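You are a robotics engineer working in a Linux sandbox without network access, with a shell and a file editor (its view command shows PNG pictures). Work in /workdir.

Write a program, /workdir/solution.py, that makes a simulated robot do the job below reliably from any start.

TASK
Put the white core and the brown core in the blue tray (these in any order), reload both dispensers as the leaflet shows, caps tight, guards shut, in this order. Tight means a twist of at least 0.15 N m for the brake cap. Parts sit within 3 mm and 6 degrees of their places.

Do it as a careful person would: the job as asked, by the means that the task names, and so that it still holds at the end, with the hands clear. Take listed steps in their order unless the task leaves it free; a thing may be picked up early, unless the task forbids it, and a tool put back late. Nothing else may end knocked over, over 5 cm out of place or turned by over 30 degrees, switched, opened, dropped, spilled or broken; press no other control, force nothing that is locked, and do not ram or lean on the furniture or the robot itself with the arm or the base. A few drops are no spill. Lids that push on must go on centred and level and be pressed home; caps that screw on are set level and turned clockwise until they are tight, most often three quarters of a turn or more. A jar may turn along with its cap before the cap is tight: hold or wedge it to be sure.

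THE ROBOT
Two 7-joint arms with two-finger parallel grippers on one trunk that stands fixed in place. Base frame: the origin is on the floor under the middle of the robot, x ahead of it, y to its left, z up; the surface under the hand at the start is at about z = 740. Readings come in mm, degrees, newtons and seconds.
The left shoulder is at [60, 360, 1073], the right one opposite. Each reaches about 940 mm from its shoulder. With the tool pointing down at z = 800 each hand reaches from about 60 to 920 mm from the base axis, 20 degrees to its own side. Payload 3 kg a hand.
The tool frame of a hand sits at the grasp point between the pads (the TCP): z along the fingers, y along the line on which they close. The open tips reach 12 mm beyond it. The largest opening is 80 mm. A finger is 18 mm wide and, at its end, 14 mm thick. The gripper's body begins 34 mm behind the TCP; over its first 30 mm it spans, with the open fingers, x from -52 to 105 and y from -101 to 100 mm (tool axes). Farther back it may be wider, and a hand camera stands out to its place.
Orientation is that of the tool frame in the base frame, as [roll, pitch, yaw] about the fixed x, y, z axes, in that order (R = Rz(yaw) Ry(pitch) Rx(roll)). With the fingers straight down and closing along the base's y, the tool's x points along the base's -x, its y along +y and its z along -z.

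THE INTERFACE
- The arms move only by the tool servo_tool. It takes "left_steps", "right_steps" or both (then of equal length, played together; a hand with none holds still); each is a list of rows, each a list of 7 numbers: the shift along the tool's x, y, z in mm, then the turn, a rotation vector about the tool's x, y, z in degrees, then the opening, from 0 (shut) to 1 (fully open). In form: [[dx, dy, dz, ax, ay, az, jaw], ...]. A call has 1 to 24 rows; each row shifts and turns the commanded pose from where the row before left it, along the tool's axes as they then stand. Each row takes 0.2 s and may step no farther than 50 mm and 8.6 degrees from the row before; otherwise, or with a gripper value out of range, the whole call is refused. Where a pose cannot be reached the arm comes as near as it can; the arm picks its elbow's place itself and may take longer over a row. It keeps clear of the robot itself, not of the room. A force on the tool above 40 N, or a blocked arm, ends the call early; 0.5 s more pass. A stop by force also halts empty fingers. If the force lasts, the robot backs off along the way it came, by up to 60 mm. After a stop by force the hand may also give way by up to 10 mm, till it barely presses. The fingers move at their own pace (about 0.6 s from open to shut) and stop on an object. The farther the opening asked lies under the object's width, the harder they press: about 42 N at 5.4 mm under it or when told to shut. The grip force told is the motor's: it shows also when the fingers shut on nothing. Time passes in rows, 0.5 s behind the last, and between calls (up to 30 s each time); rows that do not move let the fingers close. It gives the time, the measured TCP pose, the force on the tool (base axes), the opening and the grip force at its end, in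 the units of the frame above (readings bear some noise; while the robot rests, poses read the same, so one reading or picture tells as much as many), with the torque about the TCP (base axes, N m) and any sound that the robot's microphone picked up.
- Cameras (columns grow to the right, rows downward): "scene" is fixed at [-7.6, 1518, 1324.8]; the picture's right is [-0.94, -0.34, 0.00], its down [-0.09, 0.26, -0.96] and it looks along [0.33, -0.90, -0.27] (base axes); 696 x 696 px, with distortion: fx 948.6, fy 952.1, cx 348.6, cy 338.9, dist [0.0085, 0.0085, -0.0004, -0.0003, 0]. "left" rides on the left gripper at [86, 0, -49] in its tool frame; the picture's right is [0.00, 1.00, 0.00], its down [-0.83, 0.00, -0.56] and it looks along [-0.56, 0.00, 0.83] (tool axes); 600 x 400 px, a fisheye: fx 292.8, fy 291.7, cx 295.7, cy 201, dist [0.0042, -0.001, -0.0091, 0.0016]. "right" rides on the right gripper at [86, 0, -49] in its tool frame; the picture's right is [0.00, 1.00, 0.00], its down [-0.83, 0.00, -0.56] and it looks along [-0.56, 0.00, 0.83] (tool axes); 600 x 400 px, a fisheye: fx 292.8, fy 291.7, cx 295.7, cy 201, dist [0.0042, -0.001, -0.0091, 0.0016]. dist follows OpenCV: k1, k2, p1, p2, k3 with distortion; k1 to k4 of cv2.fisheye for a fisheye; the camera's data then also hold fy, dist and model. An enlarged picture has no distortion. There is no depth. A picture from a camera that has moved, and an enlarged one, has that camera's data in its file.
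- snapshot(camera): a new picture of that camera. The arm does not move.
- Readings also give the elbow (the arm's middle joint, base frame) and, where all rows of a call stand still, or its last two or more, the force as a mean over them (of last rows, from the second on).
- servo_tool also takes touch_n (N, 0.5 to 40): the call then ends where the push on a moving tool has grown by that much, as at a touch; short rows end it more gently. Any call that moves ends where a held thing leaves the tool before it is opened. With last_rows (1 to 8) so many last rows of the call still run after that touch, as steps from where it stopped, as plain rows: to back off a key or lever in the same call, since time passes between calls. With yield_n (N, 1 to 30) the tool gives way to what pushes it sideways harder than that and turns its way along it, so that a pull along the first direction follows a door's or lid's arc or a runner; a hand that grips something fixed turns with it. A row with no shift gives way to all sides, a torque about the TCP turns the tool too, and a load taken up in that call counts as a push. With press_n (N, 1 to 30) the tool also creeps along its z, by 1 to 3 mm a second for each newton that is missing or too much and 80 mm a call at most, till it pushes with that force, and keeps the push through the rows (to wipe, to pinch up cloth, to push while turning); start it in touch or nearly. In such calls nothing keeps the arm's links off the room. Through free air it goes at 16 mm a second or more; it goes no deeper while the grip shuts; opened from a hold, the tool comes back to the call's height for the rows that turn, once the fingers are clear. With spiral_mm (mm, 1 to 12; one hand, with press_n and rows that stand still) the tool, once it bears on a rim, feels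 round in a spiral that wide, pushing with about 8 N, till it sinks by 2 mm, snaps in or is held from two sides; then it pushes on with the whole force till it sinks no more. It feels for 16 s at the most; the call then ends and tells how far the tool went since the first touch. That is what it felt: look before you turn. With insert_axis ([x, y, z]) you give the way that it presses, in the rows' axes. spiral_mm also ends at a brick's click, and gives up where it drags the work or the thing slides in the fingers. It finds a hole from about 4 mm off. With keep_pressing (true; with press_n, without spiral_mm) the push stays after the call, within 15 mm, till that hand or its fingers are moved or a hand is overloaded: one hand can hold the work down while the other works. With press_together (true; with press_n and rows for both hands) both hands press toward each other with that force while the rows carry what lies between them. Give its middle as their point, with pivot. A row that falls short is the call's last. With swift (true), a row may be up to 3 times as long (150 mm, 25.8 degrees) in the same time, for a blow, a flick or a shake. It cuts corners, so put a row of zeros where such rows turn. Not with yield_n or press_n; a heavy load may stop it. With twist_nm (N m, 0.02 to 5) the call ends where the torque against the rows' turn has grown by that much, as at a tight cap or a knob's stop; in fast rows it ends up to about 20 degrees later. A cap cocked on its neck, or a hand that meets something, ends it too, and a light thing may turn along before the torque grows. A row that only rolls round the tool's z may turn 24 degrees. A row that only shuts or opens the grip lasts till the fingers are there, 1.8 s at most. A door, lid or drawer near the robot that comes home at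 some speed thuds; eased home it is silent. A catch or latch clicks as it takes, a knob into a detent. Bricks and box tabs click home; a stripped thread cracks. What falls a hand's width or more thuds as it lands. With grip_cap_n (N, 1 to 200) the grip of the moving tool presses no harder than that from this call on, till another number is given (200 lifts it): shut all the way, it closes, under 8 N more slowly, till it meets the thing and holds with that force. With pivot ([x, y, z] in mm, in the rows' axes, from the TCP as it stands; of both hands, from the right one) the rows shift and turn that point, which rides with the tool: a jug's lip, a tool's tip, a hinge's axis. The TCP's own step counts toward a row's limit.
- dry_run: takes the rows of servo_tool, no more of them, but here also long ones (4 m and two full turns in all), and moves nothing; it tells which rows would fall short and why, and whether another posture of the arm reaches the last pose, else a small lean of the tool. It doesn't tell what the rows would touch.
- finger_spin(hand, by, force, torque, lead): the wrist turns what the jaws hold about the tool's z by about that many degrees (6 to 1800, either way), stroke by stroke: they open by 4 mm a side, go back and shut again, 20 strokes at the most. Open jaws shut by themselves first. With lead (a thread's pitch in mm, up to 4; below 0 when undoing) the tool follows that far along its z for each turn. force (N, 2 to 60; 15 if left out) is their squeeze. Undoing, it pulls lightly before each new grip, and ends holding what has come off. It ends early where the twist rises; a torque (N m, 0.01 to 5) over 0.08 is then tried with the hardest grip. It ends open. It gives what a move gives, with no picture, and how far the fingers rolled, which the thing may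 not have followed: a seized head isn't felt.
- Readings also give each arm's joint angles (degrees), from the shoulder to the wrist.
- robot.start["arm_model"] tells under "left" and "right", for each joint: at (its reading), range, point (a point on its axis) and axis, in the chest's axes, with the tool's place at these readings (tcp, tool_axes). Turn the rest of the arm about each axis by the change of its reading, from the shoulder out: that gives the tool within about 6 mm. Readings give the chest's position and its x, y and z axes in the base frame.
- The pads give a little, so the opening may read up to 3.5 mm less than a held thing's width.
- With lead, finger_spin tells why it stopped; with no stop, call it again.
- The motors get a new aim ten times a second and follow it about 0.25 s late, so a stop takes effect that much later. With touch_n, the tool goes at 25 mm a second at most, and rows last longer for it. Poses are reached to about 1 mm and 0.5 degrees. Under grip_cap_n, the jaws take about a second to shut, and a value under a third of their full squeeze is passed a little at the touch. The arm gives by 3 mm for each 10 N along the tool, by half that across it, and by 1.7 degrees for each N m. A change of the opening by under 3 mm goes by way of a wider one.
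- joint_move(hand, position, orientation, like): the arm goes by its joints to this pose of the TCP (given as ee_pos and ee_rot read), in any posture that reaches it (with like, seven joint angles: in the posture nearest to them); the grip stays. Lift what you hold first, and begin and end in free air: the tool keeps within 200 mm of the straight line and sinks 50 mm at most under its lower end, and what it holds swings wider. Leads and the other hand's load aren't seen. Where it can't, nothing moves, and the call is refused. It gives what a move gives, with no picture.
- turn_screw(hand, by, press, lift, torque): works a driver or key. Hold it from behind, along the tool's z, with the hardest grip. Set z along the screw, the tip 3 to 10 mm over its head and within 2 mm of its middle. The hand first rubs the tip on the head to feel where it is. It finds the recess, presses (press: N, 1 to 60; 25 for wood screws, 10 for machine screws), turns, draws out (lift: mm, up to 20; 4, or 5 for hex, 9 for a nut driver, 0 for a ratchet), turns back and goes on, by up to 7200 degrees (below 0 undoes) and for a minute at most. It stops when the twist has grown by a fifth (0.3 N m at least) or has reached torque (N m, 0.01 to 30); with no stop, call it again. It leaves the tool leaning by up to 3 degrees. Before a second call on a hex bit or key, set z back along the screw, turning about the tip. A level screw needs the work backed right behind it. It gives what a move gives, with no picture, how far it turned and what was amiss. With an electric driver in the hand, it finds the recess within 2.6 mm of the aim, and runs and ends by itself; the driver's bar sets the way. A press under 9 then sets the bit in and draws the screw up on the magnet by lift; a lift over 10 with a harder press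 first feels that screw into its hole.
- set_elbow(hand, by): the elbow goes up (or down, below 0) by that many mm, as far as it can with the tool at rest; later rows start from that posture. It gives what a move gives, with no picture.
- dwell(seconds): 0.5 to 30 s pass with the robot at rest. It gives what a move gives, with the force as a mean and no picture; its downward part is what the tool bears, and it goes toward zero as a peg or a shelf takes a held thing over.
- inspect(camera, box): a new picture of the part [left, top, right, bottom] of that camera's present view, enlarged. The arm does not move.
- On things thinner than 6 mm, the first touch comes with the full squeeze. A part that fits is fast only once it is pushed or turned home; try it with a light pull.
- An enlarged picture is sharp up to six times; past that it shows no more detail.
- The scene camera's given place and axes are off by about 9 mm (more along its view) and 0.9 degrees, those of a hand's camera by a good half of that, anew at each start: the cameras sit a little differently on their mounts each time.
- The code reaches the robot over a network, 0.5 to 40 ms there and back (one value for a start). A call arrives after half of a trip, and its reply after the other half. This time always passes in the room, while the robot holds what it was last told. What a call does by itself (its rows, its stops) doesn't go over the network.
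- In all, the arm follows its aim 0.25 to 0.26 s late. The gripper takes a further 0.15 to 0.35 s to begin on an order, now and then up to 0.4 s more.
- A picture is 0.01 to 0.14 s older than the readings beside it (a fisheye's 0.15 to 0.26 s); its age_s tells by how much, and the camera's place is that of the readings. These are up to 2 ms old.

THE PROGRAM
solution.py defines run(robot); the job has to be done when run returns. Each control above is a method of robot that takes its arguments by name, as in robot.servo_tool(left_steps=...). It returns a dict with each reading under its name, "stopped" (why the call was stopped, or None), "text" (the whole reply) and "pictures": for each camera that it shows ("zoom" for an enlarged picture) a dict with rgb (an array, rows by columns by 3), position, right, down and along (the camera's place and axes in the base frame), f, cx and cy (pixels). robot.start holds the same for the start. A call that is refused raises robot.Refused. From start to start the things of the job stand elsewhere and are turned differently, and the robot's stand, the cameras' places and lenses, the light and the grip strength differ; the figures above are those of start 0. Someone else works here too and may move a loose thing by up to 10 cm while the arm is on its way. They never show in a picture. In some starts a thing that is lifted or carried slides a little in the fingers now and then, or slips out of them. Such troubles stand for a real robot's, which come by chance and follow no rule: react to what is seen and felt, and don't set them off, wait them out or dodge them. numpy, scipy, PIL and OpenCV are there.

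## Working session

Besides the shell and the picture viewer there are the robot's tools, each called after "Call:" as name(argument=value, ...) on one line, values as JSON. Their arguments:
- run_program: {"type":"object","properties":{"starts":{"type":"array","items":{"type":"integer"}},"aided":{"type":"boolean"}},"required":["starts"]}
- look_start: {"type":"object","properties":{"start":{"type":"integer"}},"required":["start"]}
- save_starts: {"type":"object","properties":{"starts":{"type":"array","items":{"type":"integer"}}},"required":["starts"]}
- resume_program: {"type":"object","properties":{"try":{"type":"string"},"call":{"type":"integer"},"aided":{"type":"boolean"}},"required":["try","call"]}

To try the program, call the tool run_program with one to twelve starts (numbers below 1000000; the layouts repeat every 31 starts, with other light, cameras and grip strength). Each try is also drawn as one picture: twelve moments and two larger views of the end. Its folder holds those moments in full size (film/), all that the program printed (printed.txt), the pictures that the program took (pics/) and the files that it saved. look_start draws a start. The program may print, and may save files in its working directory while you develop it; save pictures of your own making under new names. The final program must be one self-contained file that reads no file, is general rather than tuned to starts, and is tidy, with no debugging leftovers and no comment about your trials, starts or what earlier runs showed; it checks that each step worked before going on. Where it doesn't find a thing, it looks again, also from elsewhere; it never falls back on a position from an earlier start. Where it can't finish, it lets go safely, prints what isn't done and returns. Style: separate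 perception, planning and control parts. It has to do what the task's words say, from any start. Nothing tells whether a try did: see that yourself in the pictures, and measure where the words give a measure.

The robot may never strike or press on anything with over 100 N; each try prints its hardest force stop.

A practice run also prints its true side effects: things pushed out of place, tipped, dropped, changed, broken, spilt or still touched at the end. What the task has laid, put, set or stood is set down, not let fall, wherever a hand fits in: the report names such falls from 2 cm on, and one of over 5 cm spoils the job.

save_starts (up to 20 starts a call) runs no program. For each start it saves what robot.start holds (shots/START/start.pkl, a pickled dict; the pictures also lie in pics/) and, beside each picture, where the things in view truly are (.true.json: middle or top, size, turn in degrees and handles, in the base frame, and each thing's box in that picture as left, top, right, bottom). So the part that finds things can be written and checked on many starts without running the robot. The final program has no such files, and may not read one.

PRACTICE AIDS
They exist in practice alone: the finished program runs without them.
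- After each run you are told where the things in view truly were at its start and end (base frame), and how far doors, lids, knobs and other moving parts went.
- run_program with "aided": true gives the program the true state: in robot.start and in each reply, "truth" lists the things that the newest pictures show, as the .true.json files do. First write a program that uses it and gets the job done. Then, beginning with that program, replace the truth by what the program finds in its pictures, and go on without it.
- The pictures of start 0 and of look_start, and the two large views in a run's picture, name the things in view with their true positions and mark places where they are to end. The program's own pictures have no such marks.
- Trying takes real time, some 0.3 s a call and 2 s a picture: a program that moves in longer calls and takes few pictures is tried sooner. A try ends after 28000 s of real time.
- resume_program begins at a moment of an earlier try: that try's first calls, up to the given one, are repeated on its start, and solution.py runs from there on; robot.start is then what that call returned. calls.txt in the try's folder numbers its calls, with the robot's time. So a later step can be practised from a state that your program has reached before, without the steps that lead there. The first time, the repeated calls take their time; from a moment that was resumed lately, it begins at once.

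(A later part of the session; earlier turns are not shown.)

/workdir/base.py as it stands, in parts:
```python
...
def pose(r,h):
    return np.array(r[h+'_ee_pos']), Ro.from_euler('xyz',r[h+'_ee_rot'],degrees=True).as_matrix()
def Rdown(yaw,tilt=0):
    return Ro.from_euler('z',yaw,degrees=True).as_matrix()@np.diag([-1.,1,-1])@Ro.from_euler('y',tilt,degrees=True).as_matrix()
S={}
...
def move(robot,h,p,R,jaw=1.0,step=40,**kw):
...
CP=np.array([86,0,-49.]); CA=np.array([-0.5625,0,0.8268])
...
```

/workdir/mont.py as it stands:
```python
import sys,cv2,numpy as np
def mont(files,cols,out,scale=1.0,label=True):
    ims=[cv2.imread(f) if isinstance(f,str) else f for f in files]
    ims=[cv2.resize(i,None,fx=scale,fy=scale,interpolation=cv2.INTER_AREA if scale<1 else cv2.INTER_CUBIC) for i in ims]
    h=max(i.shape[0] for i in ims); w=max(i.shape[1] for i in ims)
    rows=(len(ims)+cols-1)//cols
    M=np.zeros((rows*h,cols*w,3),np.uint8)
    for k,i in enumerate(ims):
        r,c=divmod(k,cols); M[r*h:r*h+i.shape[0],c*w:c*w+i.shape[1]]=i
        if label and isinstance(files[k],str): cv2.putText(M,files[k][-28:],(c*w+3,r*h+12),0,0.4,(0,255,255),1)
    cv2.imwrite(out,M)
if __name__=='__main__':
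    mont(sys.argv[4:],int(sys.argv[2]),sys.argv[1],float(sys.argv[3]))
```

View /workdir/v/a.png

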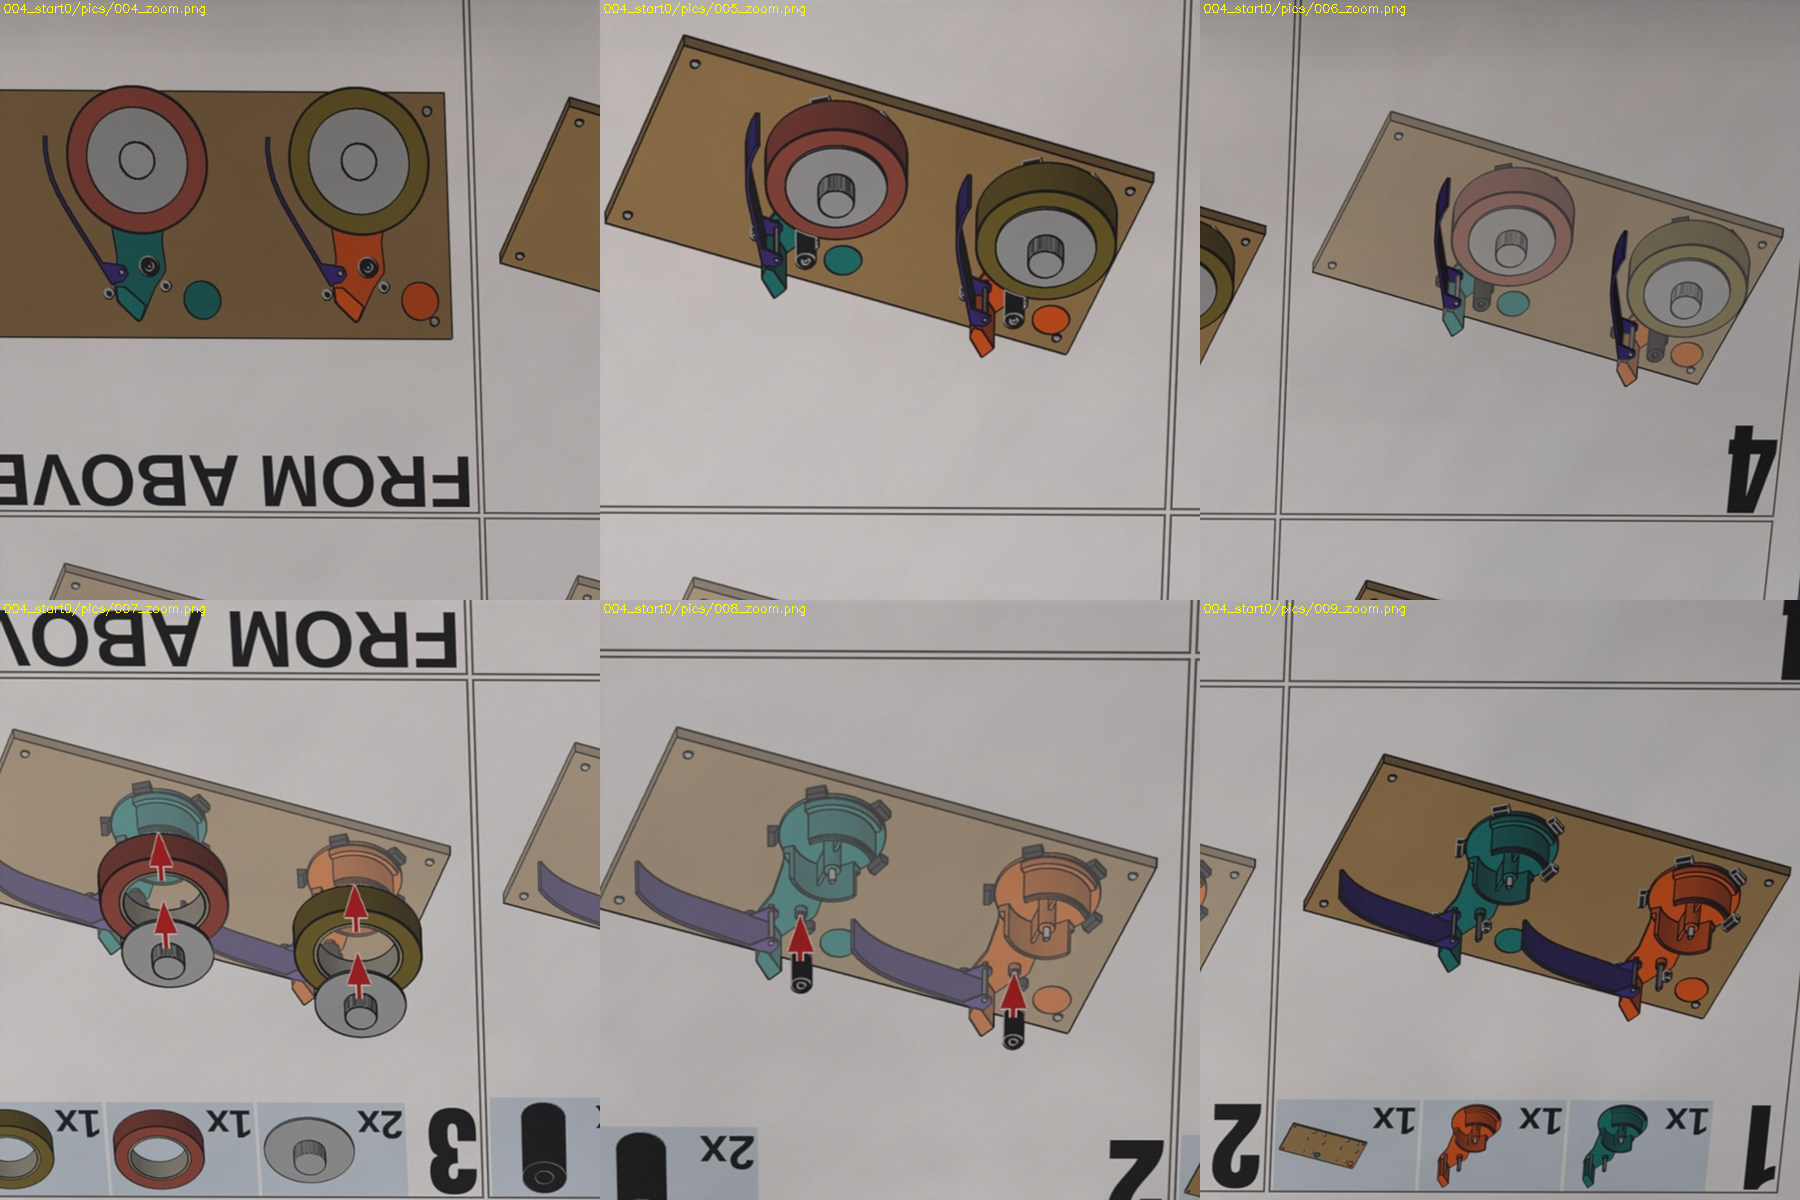

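View /workdir/v/b.png

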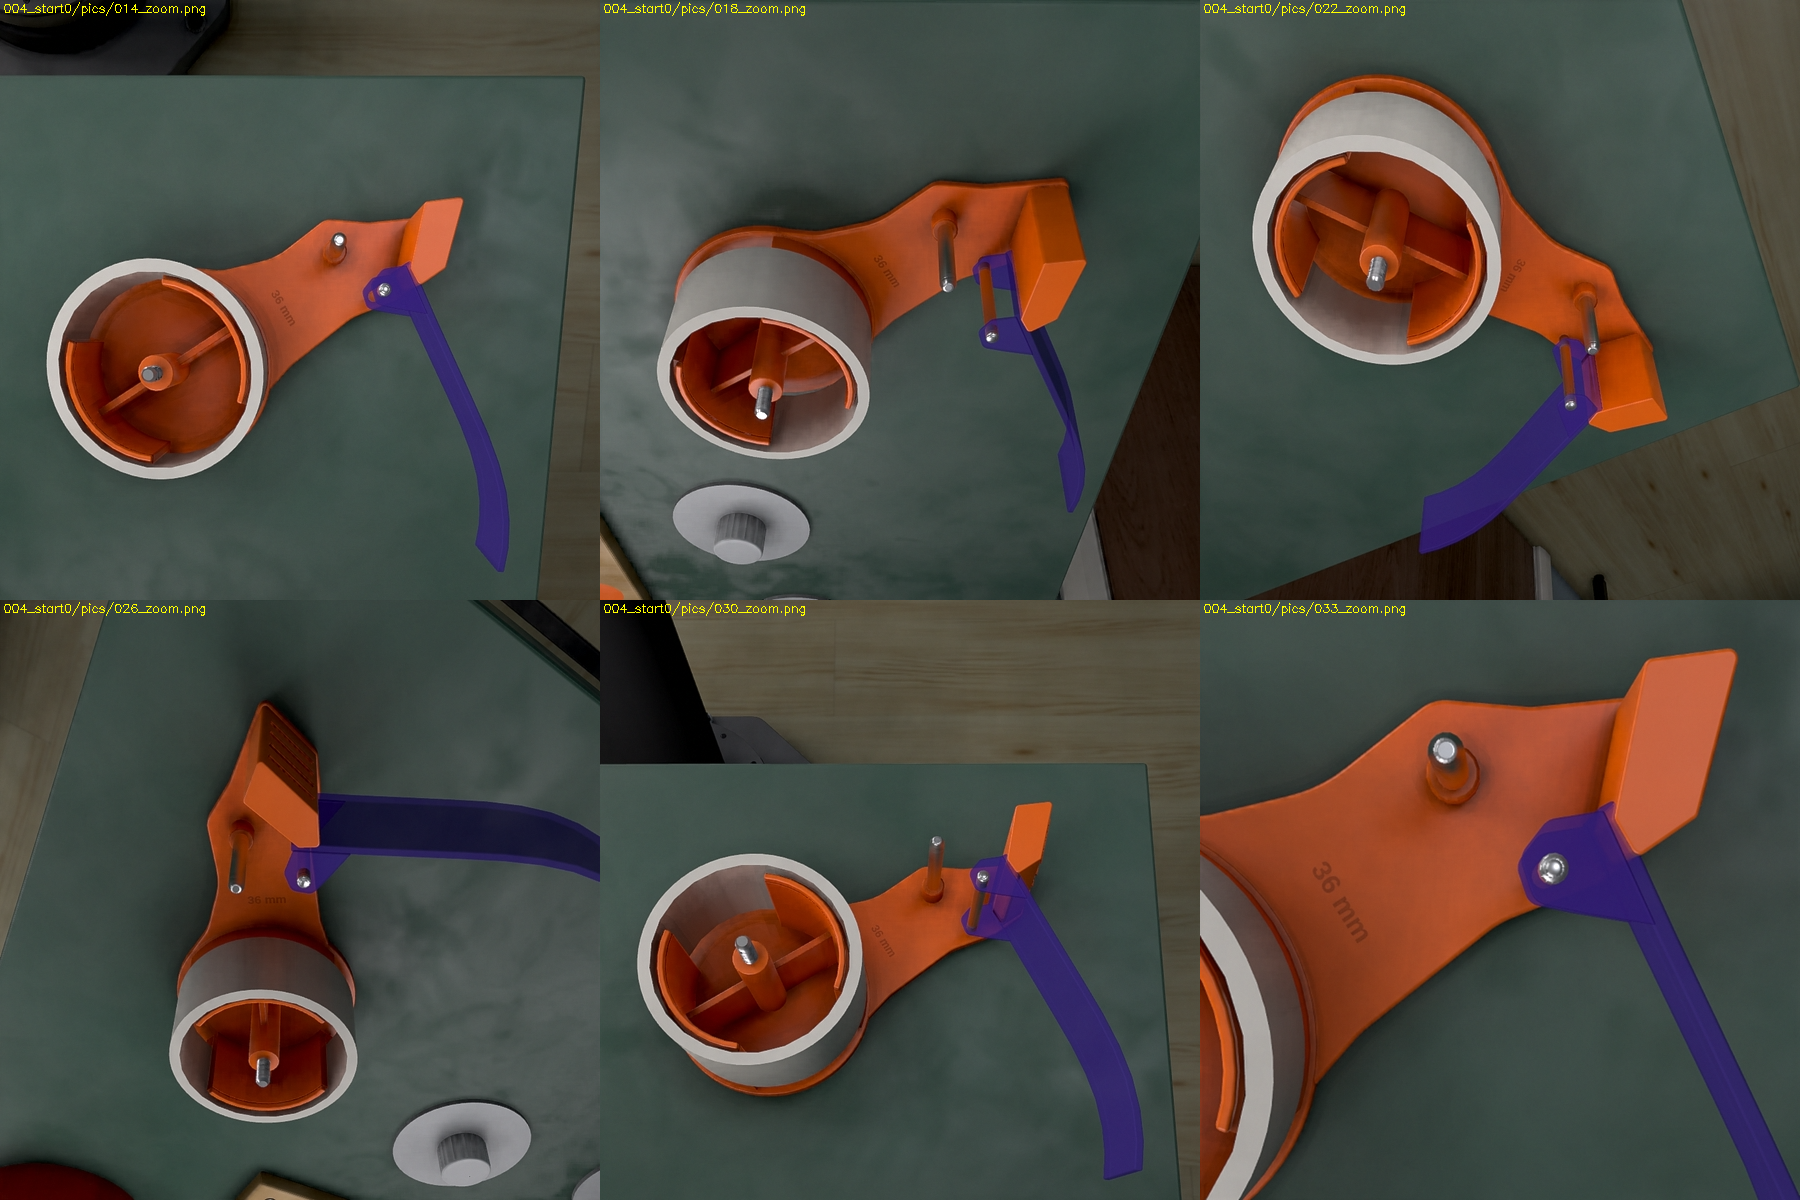

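View /workdir/v/c.png

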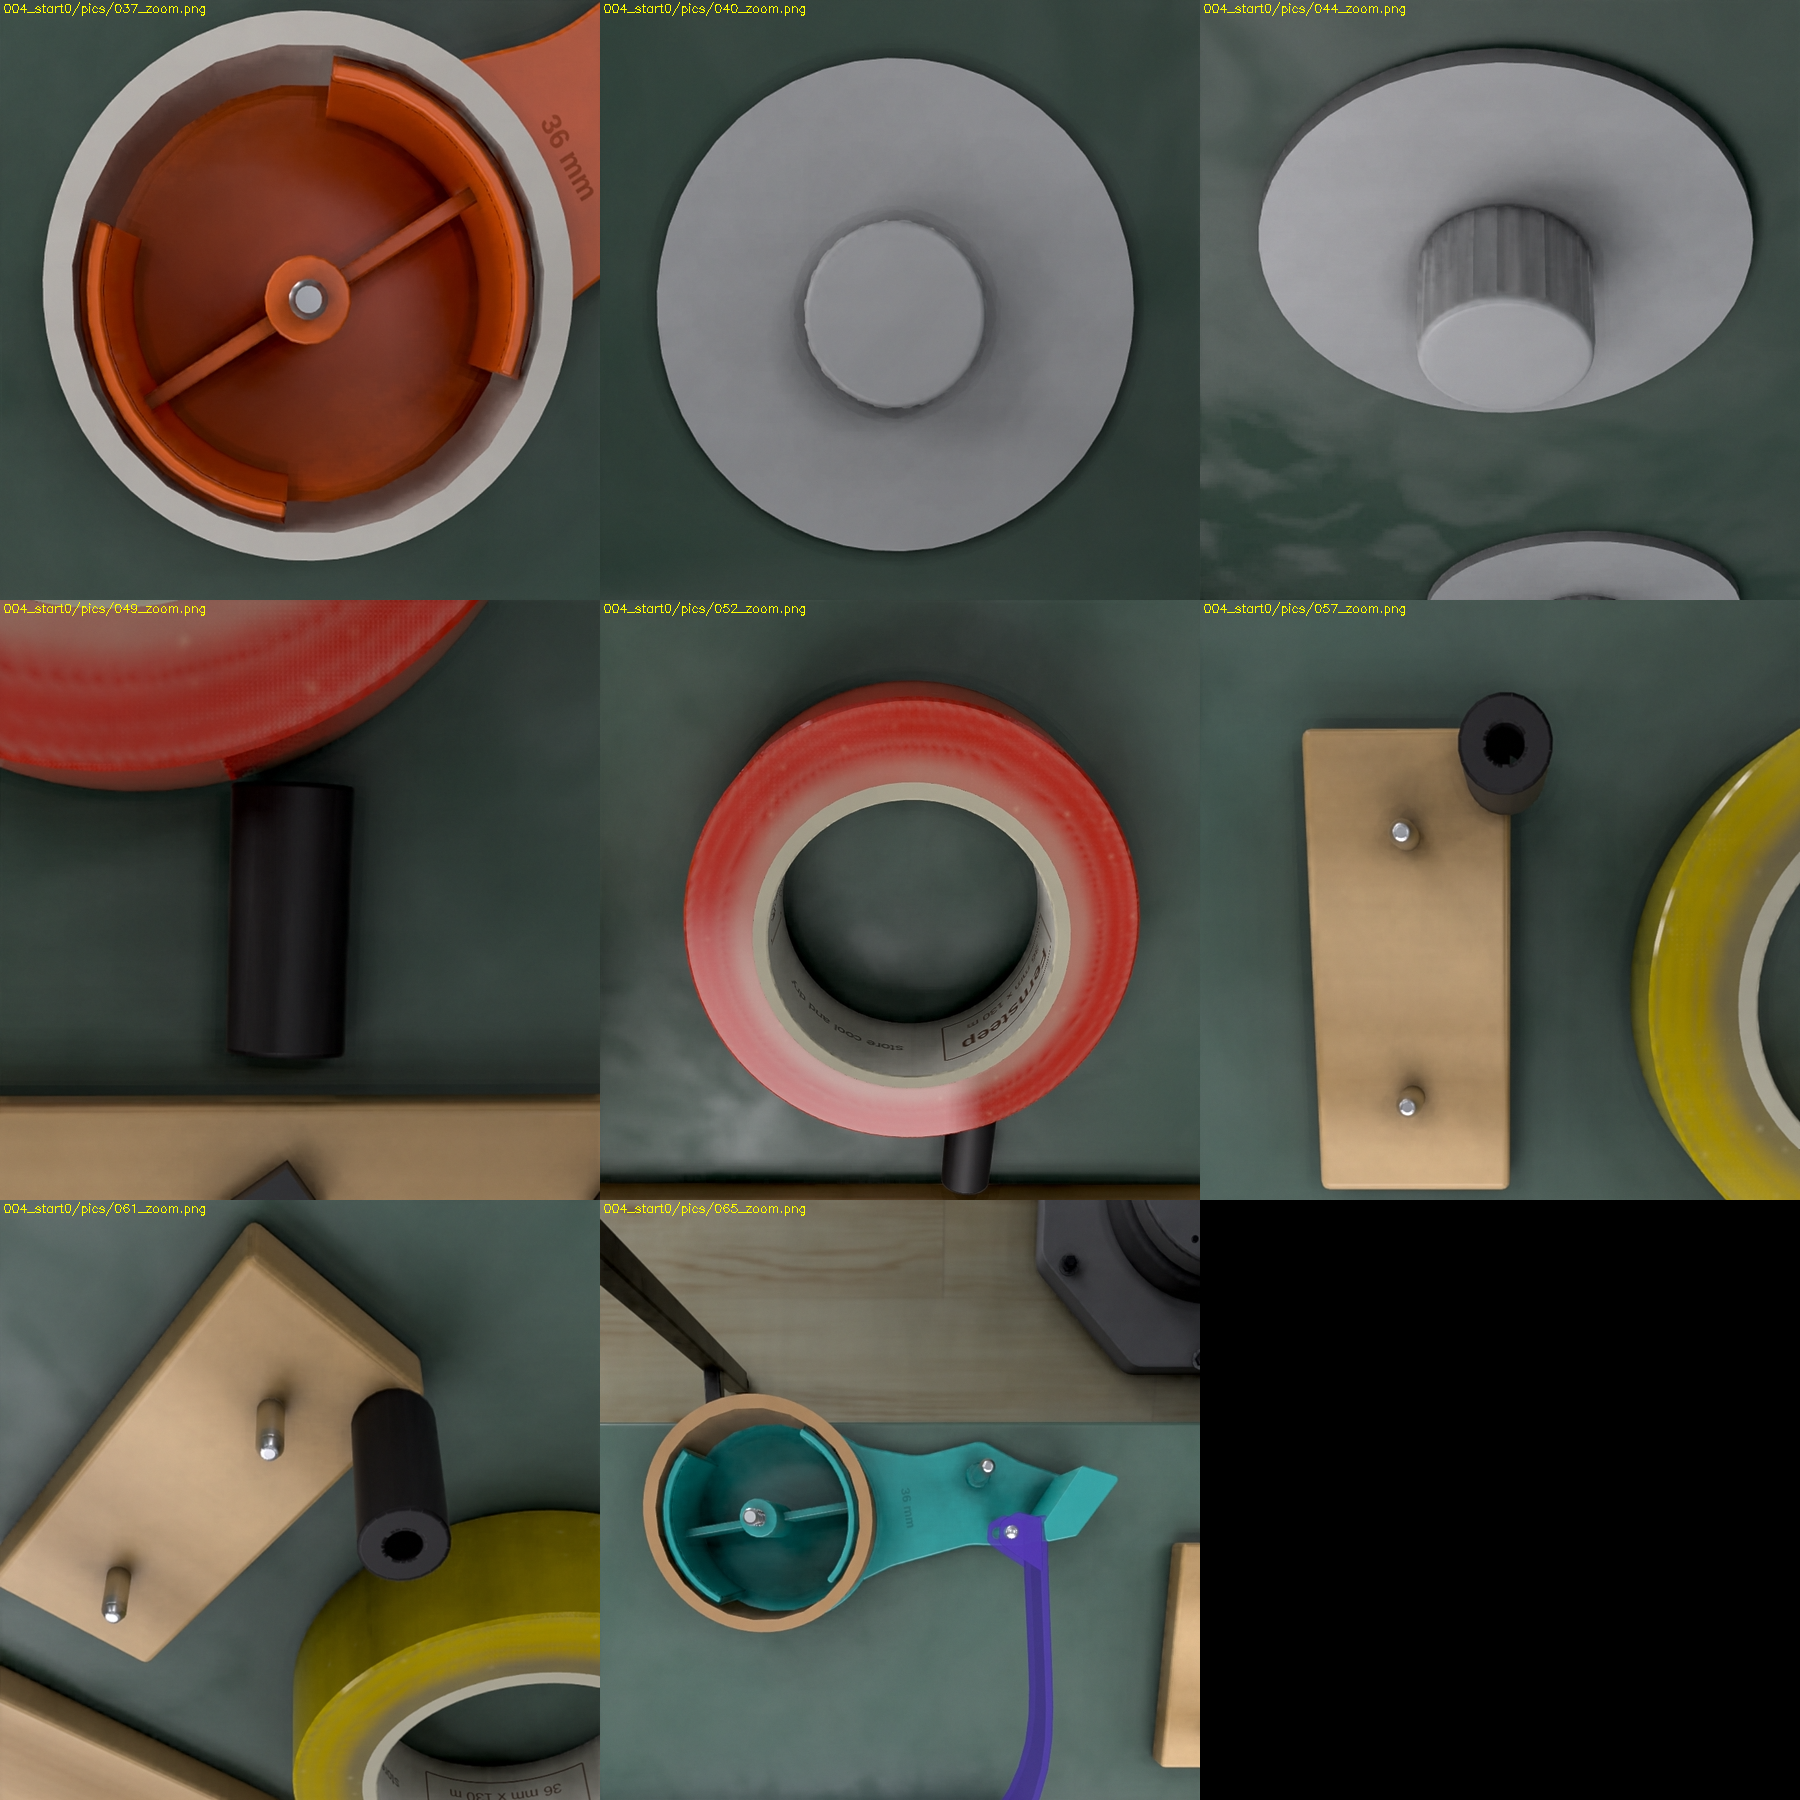

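```bash
cd /workdir; python3 - <<'E'
import json,pickle,numpy as np
for s in range(31):
    th={}
    for c in ['scene','left','right']:
        for t in json.load(open(f'shots/{s}/pics/000_{c}.true.json'))['things']:
            th[(t['name'],tuple(t.get('centre',t.get('top'))))]=t
    def g(n): return ' '.join(f"{int(k[1][0])},{int(k[1][1])}"+(f",{int(k[1][2])}" if n=='pressure roller' else '')+(f"/{int(t['yaw'])}" if 'disp' in n or 'tray' in n or 'leaf' in n or t.get('tilt') else '') for k,t in th.items() if k[0]==n)
    print(s,'|R',g('pressure roller'),'|C',g('brake cap'),'|O',g('orange hand dispenser'),'|T',g('teal hand dispenser'),'|tray',g('scrap tray'),'|r',g('red refill roll'),'|y',g('yellow refill roll'),'|L',g('leaflet'), set(k[0] for k in th)-{'pressure roller','brake cap','orange hand dispenser','teal hand dispenser','scrap tray','blue tray','red refill roll','yellow refill roll','leaflet','white core','brown core','orange hand dispenser guard','teal hand dispenser guard'} or '')
E
cat > ex.py <<'E'
def rows_to(p0,R0,p,R,jaw,step=40):
    d=np.array(p)-p0; rv=Ro.from_matrix(R0.T@R).as_rotvec(degrees=True)
    n=int(max(1,np.ceil(np.linalg.norm(d)/step),np.ceil(np.linalg.norm(rv)/8)))
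    rows=[];Rc=R0
    for i in range(n):
        rows.append([float(x) for x in list(Rc.T@d/n)+list(rv/n)+[jaw]]); Rc=Rc@Ro.from_rotvec(rv/n,degrees=True).as_matrix()
    return rows
C={}
def err(r,h):
    p,R=pose(r,h); return np.round(p-C[h][0],1), np.round(Ro.from_matrix(R@C[h][1].T).as_rotvec(degrees=True),2)
def mv(robot,h,p,R,jaw=1.0):
    rows=rows_to(*C[h],p,R,jaw); C[h]=(np.array(p,float),R)
    for i in range(0,len(rows),24): r=robot.servo_tool(**{h+'_steps':rows[i:i+24]})
    e=err(r,h); r=robot.dwell(seconds=0.5); e1=err(r,h); r=robot.dwell(seconds=1.5); S['r']=r
    print(h,*e,'|',*e1,'|',*err(r,h))
D=[]
def shot(robot,h,box,tag):
    r=robot.inspect(camera=h,box=box) if box else robot.snapshot(camera=h)
    D.append(dict(h=h,tag=tag,pic=r['pictures']['zoom' if box else h],r={k:v for k,v in r.items() if k not in('pictures',)}))
def run(robot):
    S['r']=robot.start
    for h in ('left','right'): C[h]=pose(robot.start,h)
    mv(robot,'left',[450,400,1050],Rdown(0,0))
    for h,T in (('right',[690,-100,752]),('left',[690,-20,752])):
        for yaw,tilt,dist in ((0,0,300),(0,-25,300),(70,5,290),(-70,5,290),(35,20,330),(-35,-15,260),(0,15,240)):
            R=Rdown(yaw,tilt); a=R@np.array([-np.sin(np.radians(20)),0,np.cos(np.radians(20))])
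            mv(robot,h,np.array(T)-a*dist-R@CP,R)
            shot(robot,h,[166,0,426,260],'cal')
        mv(robot,h,[450,400 if h=='left' else -400,1050],Rdown(0,0))
    mv(robot,'right',[560,-120,900],Rdown(0,0))
    mv(robot,'left',[500,200,950],Rdown(-90,0))
    mv(robot,'left',[560,150,960],Rdown(-90,-55))
    shot(robot,'left',[166,0,426,260],'grip')
    mv(robot,'right',[560,-120,900],Rdown(0,0),0.0)
    shot(robot,'left',[166,0,426,260],'grip')
    mv(robot,'right',[560,-160,900],Rdown(90,0),0.5)
    shot(robot,'left',[166,0,426,260],'grip')
    shot(robot,'right',[170,200,420,400],'grip')
    pickle.dump(D,open('D.pkl','wb'))
E
cat base.py ex.py > solution.py
```

```text
0 |R 562,32,748/88 459,-239,772 |C 823,240 684,218 |O 496,302/32 |T 434,-409/9 |tray 644,-443/-86 |r 485,11 |y 504,-150 |L 890,-83/-90 
1 |R 688,-36,770 473,-241,758 |C 771,490 890,376 |O 590,396/-67 |T 618,-267/142 |tray 846,-281/-89 |r 537,197 |y 534,16 |L  
2 |R 670,-213,758 804,-171,770 |C 835,390 807,259 |O 617,404/-96 |T 607,-371/7 |tray 787,-392/-118 |r 597,171 |y 595,-48 |L  
3 |R 576,-385,758 798,-175,770 |C 856,406 848,269 |O 642,323/-80 |T 674,-402/178 |tray 862,-379/-89 |r 550,154 |y 578,-43 |L  
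4 |R 472,-220,758 385,28,758 |C 775,294 619,263 |O 402,403/-152 |T 433,-366/24 |tray 690,-372/-96 |r 375,187 |y 392,-77 |L 795,-23/-90 
5 |R 592,-184,770 614,-75,770 |C 815,272 668,209 |O 561,344/-72 |T 439,-479/-107 |tray 780,-455/-79 |r 449,130 |y 454,-156 |L 844,-80/-90 
6 |R 638,-50,770 705,85,770 |C 818,427 491,288 |O 579,422/-105 |T 578,-353/-151 |tray 811,-334/-105 |r 504,105 |y 520,-57 |L 891,23/-91 
7 |R 782,140,770 606,79,758 |C 805,418 551,356 |O 645,539/-87 |T 600,-217/4 |tray 842,-268/-86 |r 549,195 |y 516,27 |L  
8 |R 762,-132,770 523,-173,772 |C 890,306 737,333 |O 550,421/2 |T 617,-294/-77 |tray 816,-362/-102 |r 516,192 |y 532,-57 |L  
9 |R 717,44,770 773,-35,770 |C 897,326 748,304 |O 566,294/-147 |T 611,-362/-63 |tray 815,-398/-98 |r 524,73 |y 564,-124 |L  
10 |R 607,-150,748/-157 732,-11,770 |C 730,435 889,391 |O 577,515/-31 |T 666,-277/-161 |tray 822,-323/-90 |r 551,316 |y 538,14 |L 944,70/-90 {'end stop'}
11 |R 755,-9,770 721,-43,770 |C 806,277 483,375 |O 600,336/-179 |T 587,-378/-103 |tray 783,-399/-93 |r 502,85 |y 460,-89 |L 897,-18/-90 
12 |R 734,53,770 787,-48,770 |C 893,493 779,408 |O 583,423/-80 |T 618,-273/-116 |tray 812,-283/-78 |r 541,239 |y 568,31 |L 944,70/-90 
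13 |R 312,63,758 474,-210,758 |C 672,399 660,259 |O 466,338/-32 |T 424,-352/-78 |tray 699,-398/-121 |r 426,95 |y 390,-96 |L 794,-30/-90 
14 |R 566,4,758 701,-106,770 |C 870,346 731,306 |O 463,324/-13 |T 575,-319/-79 |tray 797,-420/-96 |r 490,127 |y 490,-89 |L 894,-30/-90 
15 |R 749,47,770 762,-124,770 |C 861,417 825,262 |O 618,368/8 |T 620,-350/-80 |tray 823,-398/-80 |r 545,114 |y 533,-96 |L  
16 |R 634,17,770 693,-85,770 |C 749,456 804,304 |O 446,398/16 |T 578,-325/-138 |tray 824,-354/-95 |r 496,185 |y 468,16 |L 894,20/-90 
17 |R 799,155,770 780,15,770 |C 744,425 890,297 |O 587,381/21 |T 666,-339/53 |tray 894,-356/-58 |r 584,103 |y 595,-55 |L  
18 |R 514,-101,770 588,11,770 |C 693,386 695,246 |O 424,338/-16 |T 424,-351/-150 |tray 648,-390/-123 |r 390,130 |y 398,-50 |L 794,-30/-90 {'light switch rocker'}
19 |R 467,-197,758 403,-223,772 |C 790,336 624,262 |O 465,297/-39 |T 450,-333/-98 |tray 702,-410/-83 |r 397,55 |y 392,-86 |L 794,-30/-90 
20 |R 721,20,770 524,-144,772 |C 921,325 530,438 |O 681,353/17 |T 584,-372/34 |tray 787,-338/-93 |r 531,141 |y 540,-40 |L 944,20/-90 
21 |R 801,77,770 565,-142,758 |C 790,385 902,258 |O 661,229/-83 |T 687,-382/-32 |tray 890,-408/-70 |r 606,59 |y 654,-100 |L  
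22 |R 570,-383,758 609,-70,770 |C 787,365 669,289 |O 512,370/48 |T 546,-309/-88 |tray 826,-400/-117 |r 506,140 |y 487,-125 |L 895,-20/-90 
23 |R 676,-71,770 478,-400,758 |C 839,389 703,272 |O 514,389/1 |T 534,-320/-91 |tray 758,-381/-88 |r 520,159 |y 467,-123 |L  
24 |R 696,-150,770 542,50,758 |C 804,431 762,315 |O 609,399/-21 |T 518,-348/88 |tray 697,-364/-89 |r 500,189 |y 494,-54 |L  
25 |R 787,75,770 743,105,770 |C 925,462 787,383 |O 568,452/59 |T 532,-213/90 |tray 853,-286/-72 |r 542,181 |y 527,24 |L  
26 |R 700,-101,770 649,-289,758 |C 878,335 735,280 |O 565,368/-92 |T 524,-356/-135 |tray 845,-386/-77 |r 489,100 |y 450,-82 |L  
27 |R 664,-235,770 582,-205,770 |C 649,358 712,201 |O 455,240/-15 |T 517,-423/-141 |tray 720,-424/-98 |r 435,35 |y 462,-142 |L  
28 |R 638,-257,770 478,-61,758 |C 723,398 768,236 |O 534,311/-148 |T 487,-430/44 |tray 703,-458/-79 |r 427,111 |y 454,-150 |L 844,-80/-90 
29 |R 746,21,770 678,-27,770 |C 733,480 726,343 |O 531,406/-167 |T 532,-305/-58 |tray 735,-329/-87 |r 495,218 |y 499,-10 |L 893,24/-88 
30 |R 571,-232,754/-85 561,-385,758 |C 688,286 919,267 |O 508,341/111 |T 545,-305/-90 |tray 791,-415/-85 |r 504,134 |y 497,-54 |L  
```

Call:
run_program(starts=[0])

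```text
start 0: the program ran to its end; ended at 125 s after 84 calls; force stops 0; side effects: none; picture: runs/005_start0/film.png
truly, at the start (base frame, mm): white core middle [520.0, 263.0, 770.0], turned -128.0 degrees; scrap tray top [644.0, -443.0, 744.0], turned -86.0 degrees; brown core middle [441.0, -454.0, 770.0], turned -81.0 degrees; orange hand dispenser middle [496.0, 302.0, 770.0], turned 32.0 degrees; pressure roller middle [562.0, 32.0, 748.0], turned 88.0 degrees; yellow refill roll middle [504.0, -150.0, 757.0], turned 90.0 degrees; teal hand dispenser middle [434.0, -409.0, 770.0], turned 9.0 degrees; pressure roller middle [459.0, -239.0, 772.0], turned -68.0 degrees; red refill roll middle [485.0, 11.0, 757.0], turned -81.0 degrees; brake cap middle [823.0, 240.0, 751.0], turned 174.0 degrees; brake cap middle [684.0, 218.0, 751.0], turned 122.0 degrees; teal hand dispenser guard middle [506.0, -345.0, 770.0], turned to 70.0 degrees (shut 14.0, open 70.0); blue tray middle [644.0, -443.0, 755.0], turned -86.0 degrees; orange hand dispenser guard middle [539.0, 389.0, 770.0], turned to 70.0 degrees (shut 14.0, open 70.0); leaflet middle [890.0, -83.0, 873.0], turned -90.0 degrees
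truly, at the end (base frame, mm): white core middle [520.0, 263.0, 770.0], turned -128.0 degrees; scrap tray top [644.0, -443.0, 744.0], turned -86.0 degrees; brown core middle [441.0, -454.0, 770.0], turned -81.0 degrees; orange hand dispenser middle [496.0, 302.0, 770.0], turned 32.0 degrees; pressure roller middle [562.0, 32.0, 748.0], turned 88.0 degrees; yellow refill roll middle [504.0, -150.0, 757.0], turned 90.0 degrees; teal hand dispenser middle [434.0, -409.0, 770.0], turned 9.0 degrees; pressure roller middle [459.0, -239.0, 772.0], turned -68.0 degrees; red refill roll middle [485.0, 11.0, 757.0], turned -81.0 degrees; brake cap middle [823.0, 240.0, 751.0], turned 174.0 degrees; brake cap middle [684.0, 218.0, 751.0], turned 122.0 degrees; teal hand dispenser guard middle [506.0, -345.0, 770.0], turned to 70.0 degrees (shut 14.0, open 70.0); orange hand dispenser guard middle [539.0, 389.0, 770.0], turned to 70.0 degrees (shut 14.0, open 70.0); leaflet middle [890.0, -83.0, 873.0], turned -90.0 degrees; light switch rocker middle [983.0, 300.0, 1193.0], turned to 7.0 degrees (shut -7.0, open 7.0); blue tray middle [644.0, -443.0, 755.0], turned -86.0 degrees
truly, parts that move: teal hand dispenser guard turns from 14 (shut) to 70 (open) degrees: 70 at the start, 70 to 70 on the way, 70 at the end; orange hand dispenser guard turns from 14 (shut) to 70 (open) degrees: 70 at the start, 70 to 70 on the way, 70 at the end; light switch rocker turns from -7 (shut) to 7 (open) degrees: 7 at the start, 7 to 7 on the way, 7 at the end
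12]
right [ 0.1 -1.1 -0.8] [0.29 0.21 0.17] | [ 0.2 -1.  -0.5] [ 0.32 -0.01 -0.01] | [ 0.2 -1.  -0.5] [ 0.32 -0.01 -0.01]
right [0.  0.4 0.2] [-0.   0.   0.1] | [-0.1  0.2  0.7] [-0.  0. -0.] | [-0.1  0.2  0.7] [-0.  0. -0.]
right [-13.2 -11.   -7.8] [ -0.87  -3.95 -24.83] | [-13.6 -11.4  -8. ] [ -1.    -3.89 -25.  ] | [-13.6 -11.4  -8. ] [ -1.    -3.89 -25.  ]
right [ -2.4  28.1 -13.3] [ -0.98  -4.02 -24.9 ] | [ -2.3  27.8 -13.5] [ -1.12  -4.01 -24.83] | [ -2.3  27.8 -13.5] [ -1.12  -4.01 -24.83]
right [-25.1 -10.3  -6. ] [ -0.73  -3.86 -24.31] | [-24.9 -10.7  -6.1] [ -0.86  -3.94 -24.59] | [-24.8 -10.7  -6.1] [ -0.86  -3.94 -24.59]
right [-131.9  141.4  -30.8] [ -0.97  -3.92 -24.89] | [-130.5  141.7  -29.6] [ -1.1   -3.58 -24.9 ] | [-130.5  141.7  -29.6] [ -1.1   -3.58 -24.9 ]
left [ 0.   1.1 -1. ] [ 0.1  0.1 -0. ] | [ 0.   1.1 -1.4] [-0.  0. -0.] | [ 0.   1.1 -1.4] [-0.  0. -0.]
left [-1.   0.3  0.1] [-0.18 -0.2  -0.08] | [-0.7 -0.2  0. ] [-0.09  0.1  -0.24] | [-0.7 -0.2  0. ] [-0.09  0.1  -0.24]
left [-0.3  0.8 -0.3] [ 0.09 -0.03 -0.1 ] | [-0.3  0.8 -0.1] [ 0.09 -0.03 -0.1 ] | [-0.3  0.8 -0.1] [ 0.09 -0.03 -0.1 ]
left [ 0.3 -0.5 -0.6] [ 0.13 -0.06 -0.21] | [ 0.3 -0.5 -0.8] [ 0.13 -0.06 -0.21] | [ 0.3 -0.5 -0.7] [ 0.13 -0.06 -0.21]
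left [-25.7 -20.3 -15.4] [ -2.41  -8.3  -52.3 ] | [-25.9 -20.9 -15.7] [ -2.41  -8.3  -52.3 ] | [-25.9 -20.9 -15.7] [ -2.41  -8.3  -52.3 ]
left [ 14.4  51.3 -28.5] [ -2.17  -8.29 -52.25] | [ 14.3  51.2 -28.8] [ -2.24  -8.12 -52.01] | [ 14.3  51.2 -28.7] [ -2.24  -8.12 -52.01]
left [-45.3 -12.6 -15.6] [ -2.67  -8.26 -52.13] | [-45.3 -13.2 -15.9] [ -2.82  -8.31 -52.31] | [-45.3 -13.1 -15.9] [ -2.82  -8.31 -52.31]
left [389.2  64.9 -49.5] [ -2.36  -8.3  -52.2 ] | [389.3  64.7 -49.5] [ -2.36  -8.3  -52.2 ] | [389.3  64.7 -49.5] [ -2.36  -8.3  -52.2 ]
right [-13.4  66.2 -21.9] [ -1.21  -3.65 -24.7 ] | [-13.1  65.7 -22.3] [ -1.06  -3.9  -24.6 ] | [-13.2  65.7 -22.4] [ -1.06  -3.9  -24.6 ]
left [219.8  94.3 -44.8] [ -2.56  -8.08 -51.99] | [219.8  94.1 -44.8] [ -2.56  -8.08 -51.99] | [219.7  94.1 -44.8] [ -2.56  -8.08 -51.99]
left [156.4  67.2 -37.1] [ -2.41  -8.24 -52.1 ] | [156.4  67.3 -37.2] [ -2.41  -8.24 -52.1 ] | [156.4  67.3 -37.2] [ -2.41  -8.24 -52.1 ]
right [-13.2  65.7 -22.4] [ -1.06  -3.9  -24.6 ] | [-13.1  65.7 -22.3] [ -1.06  -3.9  -24.6 ] | [-13.2  65.7 -22.4] [ -1.06  -3.9  -24.6 ]
right [-30.6  68.7 -19.6] [ -1.18  -3.97 -24.58] | [-30.6  68.8 -19.7] [ -1.18  -3.97 -24.78] | [-30.6  68.8 -19.6] [ -1.18  -3.97 -24.78]
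```

```bash
cd /workdir; head -5 runs/005_start0/printed.txt; Z=(runs/005_start0/pics/*zoom.png); python3 mont.py v/a.png 5 0.6 ${Z[@]}; python3 - <<'E'
import pickle
D=pickle.load(open('runs/005_start0/D.pkl','rb'))
for d in D: print(d['h'],d['r'][d['h']+'_joint angles'],d['r'][d['h']+'_ee_pos'],d['r'][d['h']+'_ee_rot'])
print(D[4]['r']['text'])
E
```

```text
left [-0.8 -0.8  1. ] [-0.2  0.  -0.1] | [-0.5 -1.1  1.2] [-0.  0. -0.] | [-0.5 -1.1  1.2] [-0.  0. -0.]
right [-1.1  0.8  0.9] [-0.2  0.1  0. ] | [-0.9  0.4  0.7] [-0.  0. -0.] | [-0.9  0.4  0.7] [-0.  0. -0.]
right [-0.6 -1.   1.6] [-0.09 -0.4   0.06] | [-0.1 -0.9  1.6] [-0.09 -0.1   0.16] | [-0.1 -0.9  1.6] [-0.18 -0.1   0.12]
right [ 0.1 -1.1 -0.8] [0.29 0.21 0.17] | [ 0.2 -1.  -0.5] [ 0.32 -0.01 -0.01] | [ 0.2 -1.  -0.5] [ 0.32 -0.01 -0.01]
right [0.  0.4 0.2] [-0.   0.   0.1] | [-0.1  0.2  0.7] [-0.  0. -0.] | [-0.1  0.2  0.7] [-0.  0. -0.]Traceback (most recent call last):
  File "<stdin>", line 3, in <module>
KeyError: 'right_joint angles'
```

View /workdir/v/a.png

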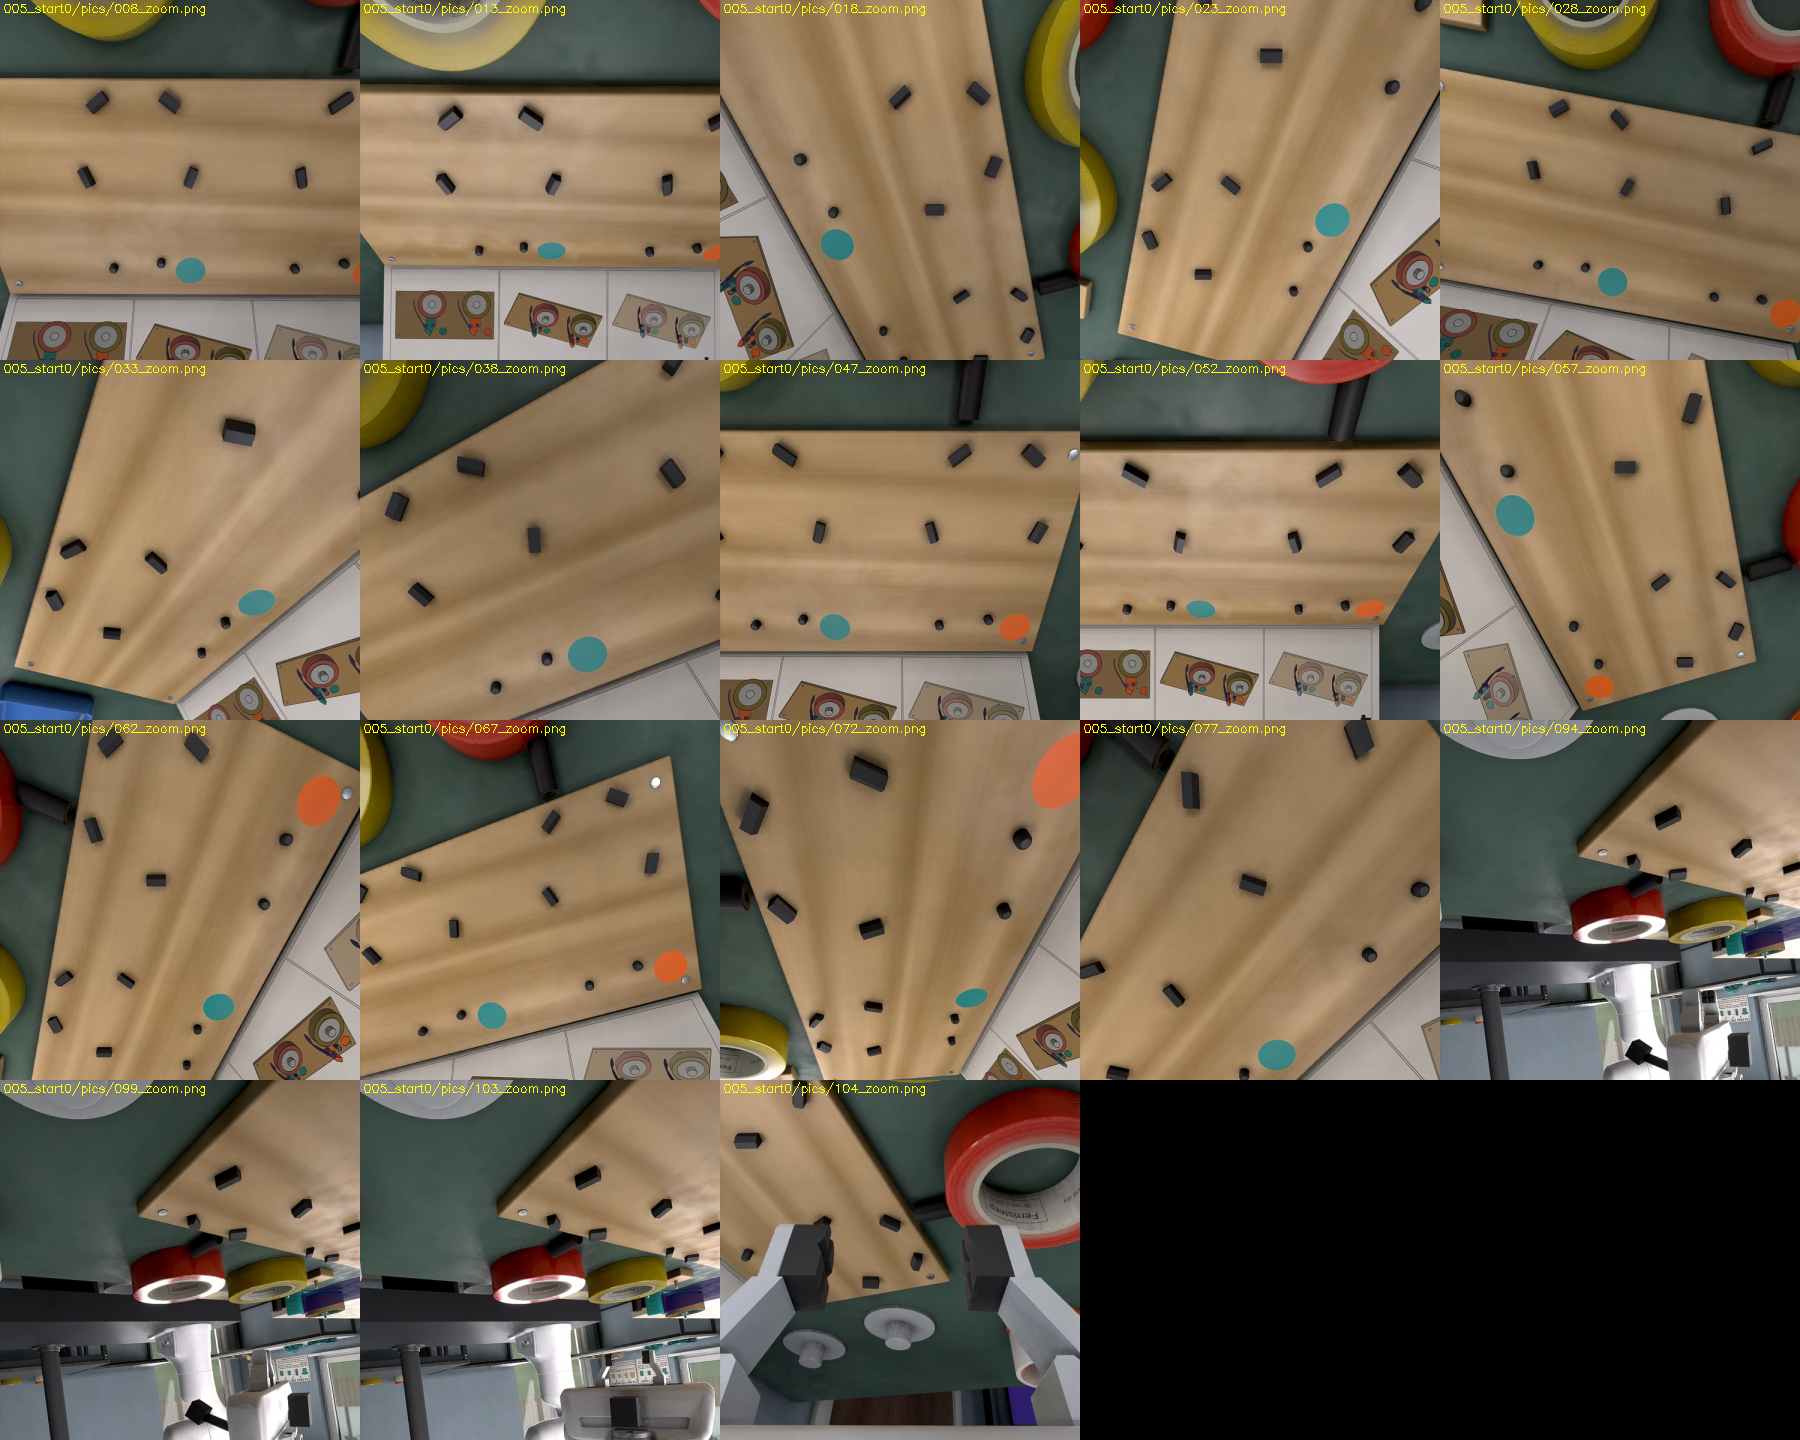

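```bash
cd /workdir; cat > ex.py <<'E'
D=[]
def shot(robot,h,box,tag):
    r=robot.inspect(camera=h,box=box) if box else robot.snapshot(camera=h)
    D.append(dict(h=h,tag=tag,pic=r['pictures']['zoom' if box else h],r={k:v for k,v in S['r'].items() if k not in('pictures',)}))
def rel(robot,h,d,n=1,jaw=1.0,still=1,**kw):
    p,R=pose(S['r'],h)
    rows=[[float(x) for x in R.T@np.array(d)/n]+[0,0,0,jaw]]*n+[[0,0,0,0,0,0,jaw]]*still
    S['r']=robot.servo_tool(**{h+'_steps':rows},**kw); print('rel',d,np.round(pose(S['r'],h)[0]-p,1),S['r'][h+'_ee_rot'])
def run(robot):
    S['r']=robot.start
    move(robot,'right',[600,-120,900],Rdown(0,0))
    S['r']=robot.dwell(seconds=1)
    for d in ([.3,0,0],[.3,0,0],[.3,0,0],[-.3,0,0],[-.3,0,0],[0,.5,0],[0,.5,0],[0,-.5,0],[0,-.5,0],[0,0,-.5],[0,0,-.5],[0,0,.5],[1,0,0],[-1,0,0],[2,0,0],[-2,0,0]):
        rel(robot,'right',d)
    for k in range(5): rel(robot,'right',[0,0,-10],2)
    for k in range(2): rel(robot,'right',[0,0,25],2)
    move(robot,'right',[560,-170,1000],Rdown(0,0))
    move(robot,'left',[560,150,1060],Rdown(-90,0))
    move(robot,'left',[560,120,1085],Rdown(-90,-56))
    S['r']=robot.dwell(seconds=1)
    shot(robot,'left',[186,60,406,280],'grip')
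    shot(robot,'left',[246,150,346,250],'grip')
    move(robot,'right',[560,-170,1000],Rdown(90,0),0.3)
    S['r']=robot.dwell(seconds=1)
    shot(robot,'left',[166,70,426,330],'grip')
    shot(robot,'left',[246,150,346,250],'grip')
    move(robot,'right',[560,-170,1000],Rdown(45,0),1.0)
    S['r']=robot.dwell(seconds=1)
    shot(robot,'left',[246,150,346,250],'grip')
    move(robot,'right',[560,-120,1000],Rdown(0,0),0.3)
    move(robot,'right',[560,-120,1000],Rotx(80)@Rdown(0,0),0.3)
    S['r']=robot.dwell(seconds=1)
    shot(robot,'left',[256,160,336,240],'grip')
    shot(robot,'right',[170,200,420,400],'grip')
    print(S['r']['text'])
    print(robot.dry_run(right_steps=[[0,0,600,0,0,0,1]]))
    pickle.dump(D,open('D.pkl','wb'))
def Rotx(a): return Ro.from_euler('x',a,degrees=True).as_matrix()
E
cat base.py ex.py > solution.py
```

```text
(no output)
```

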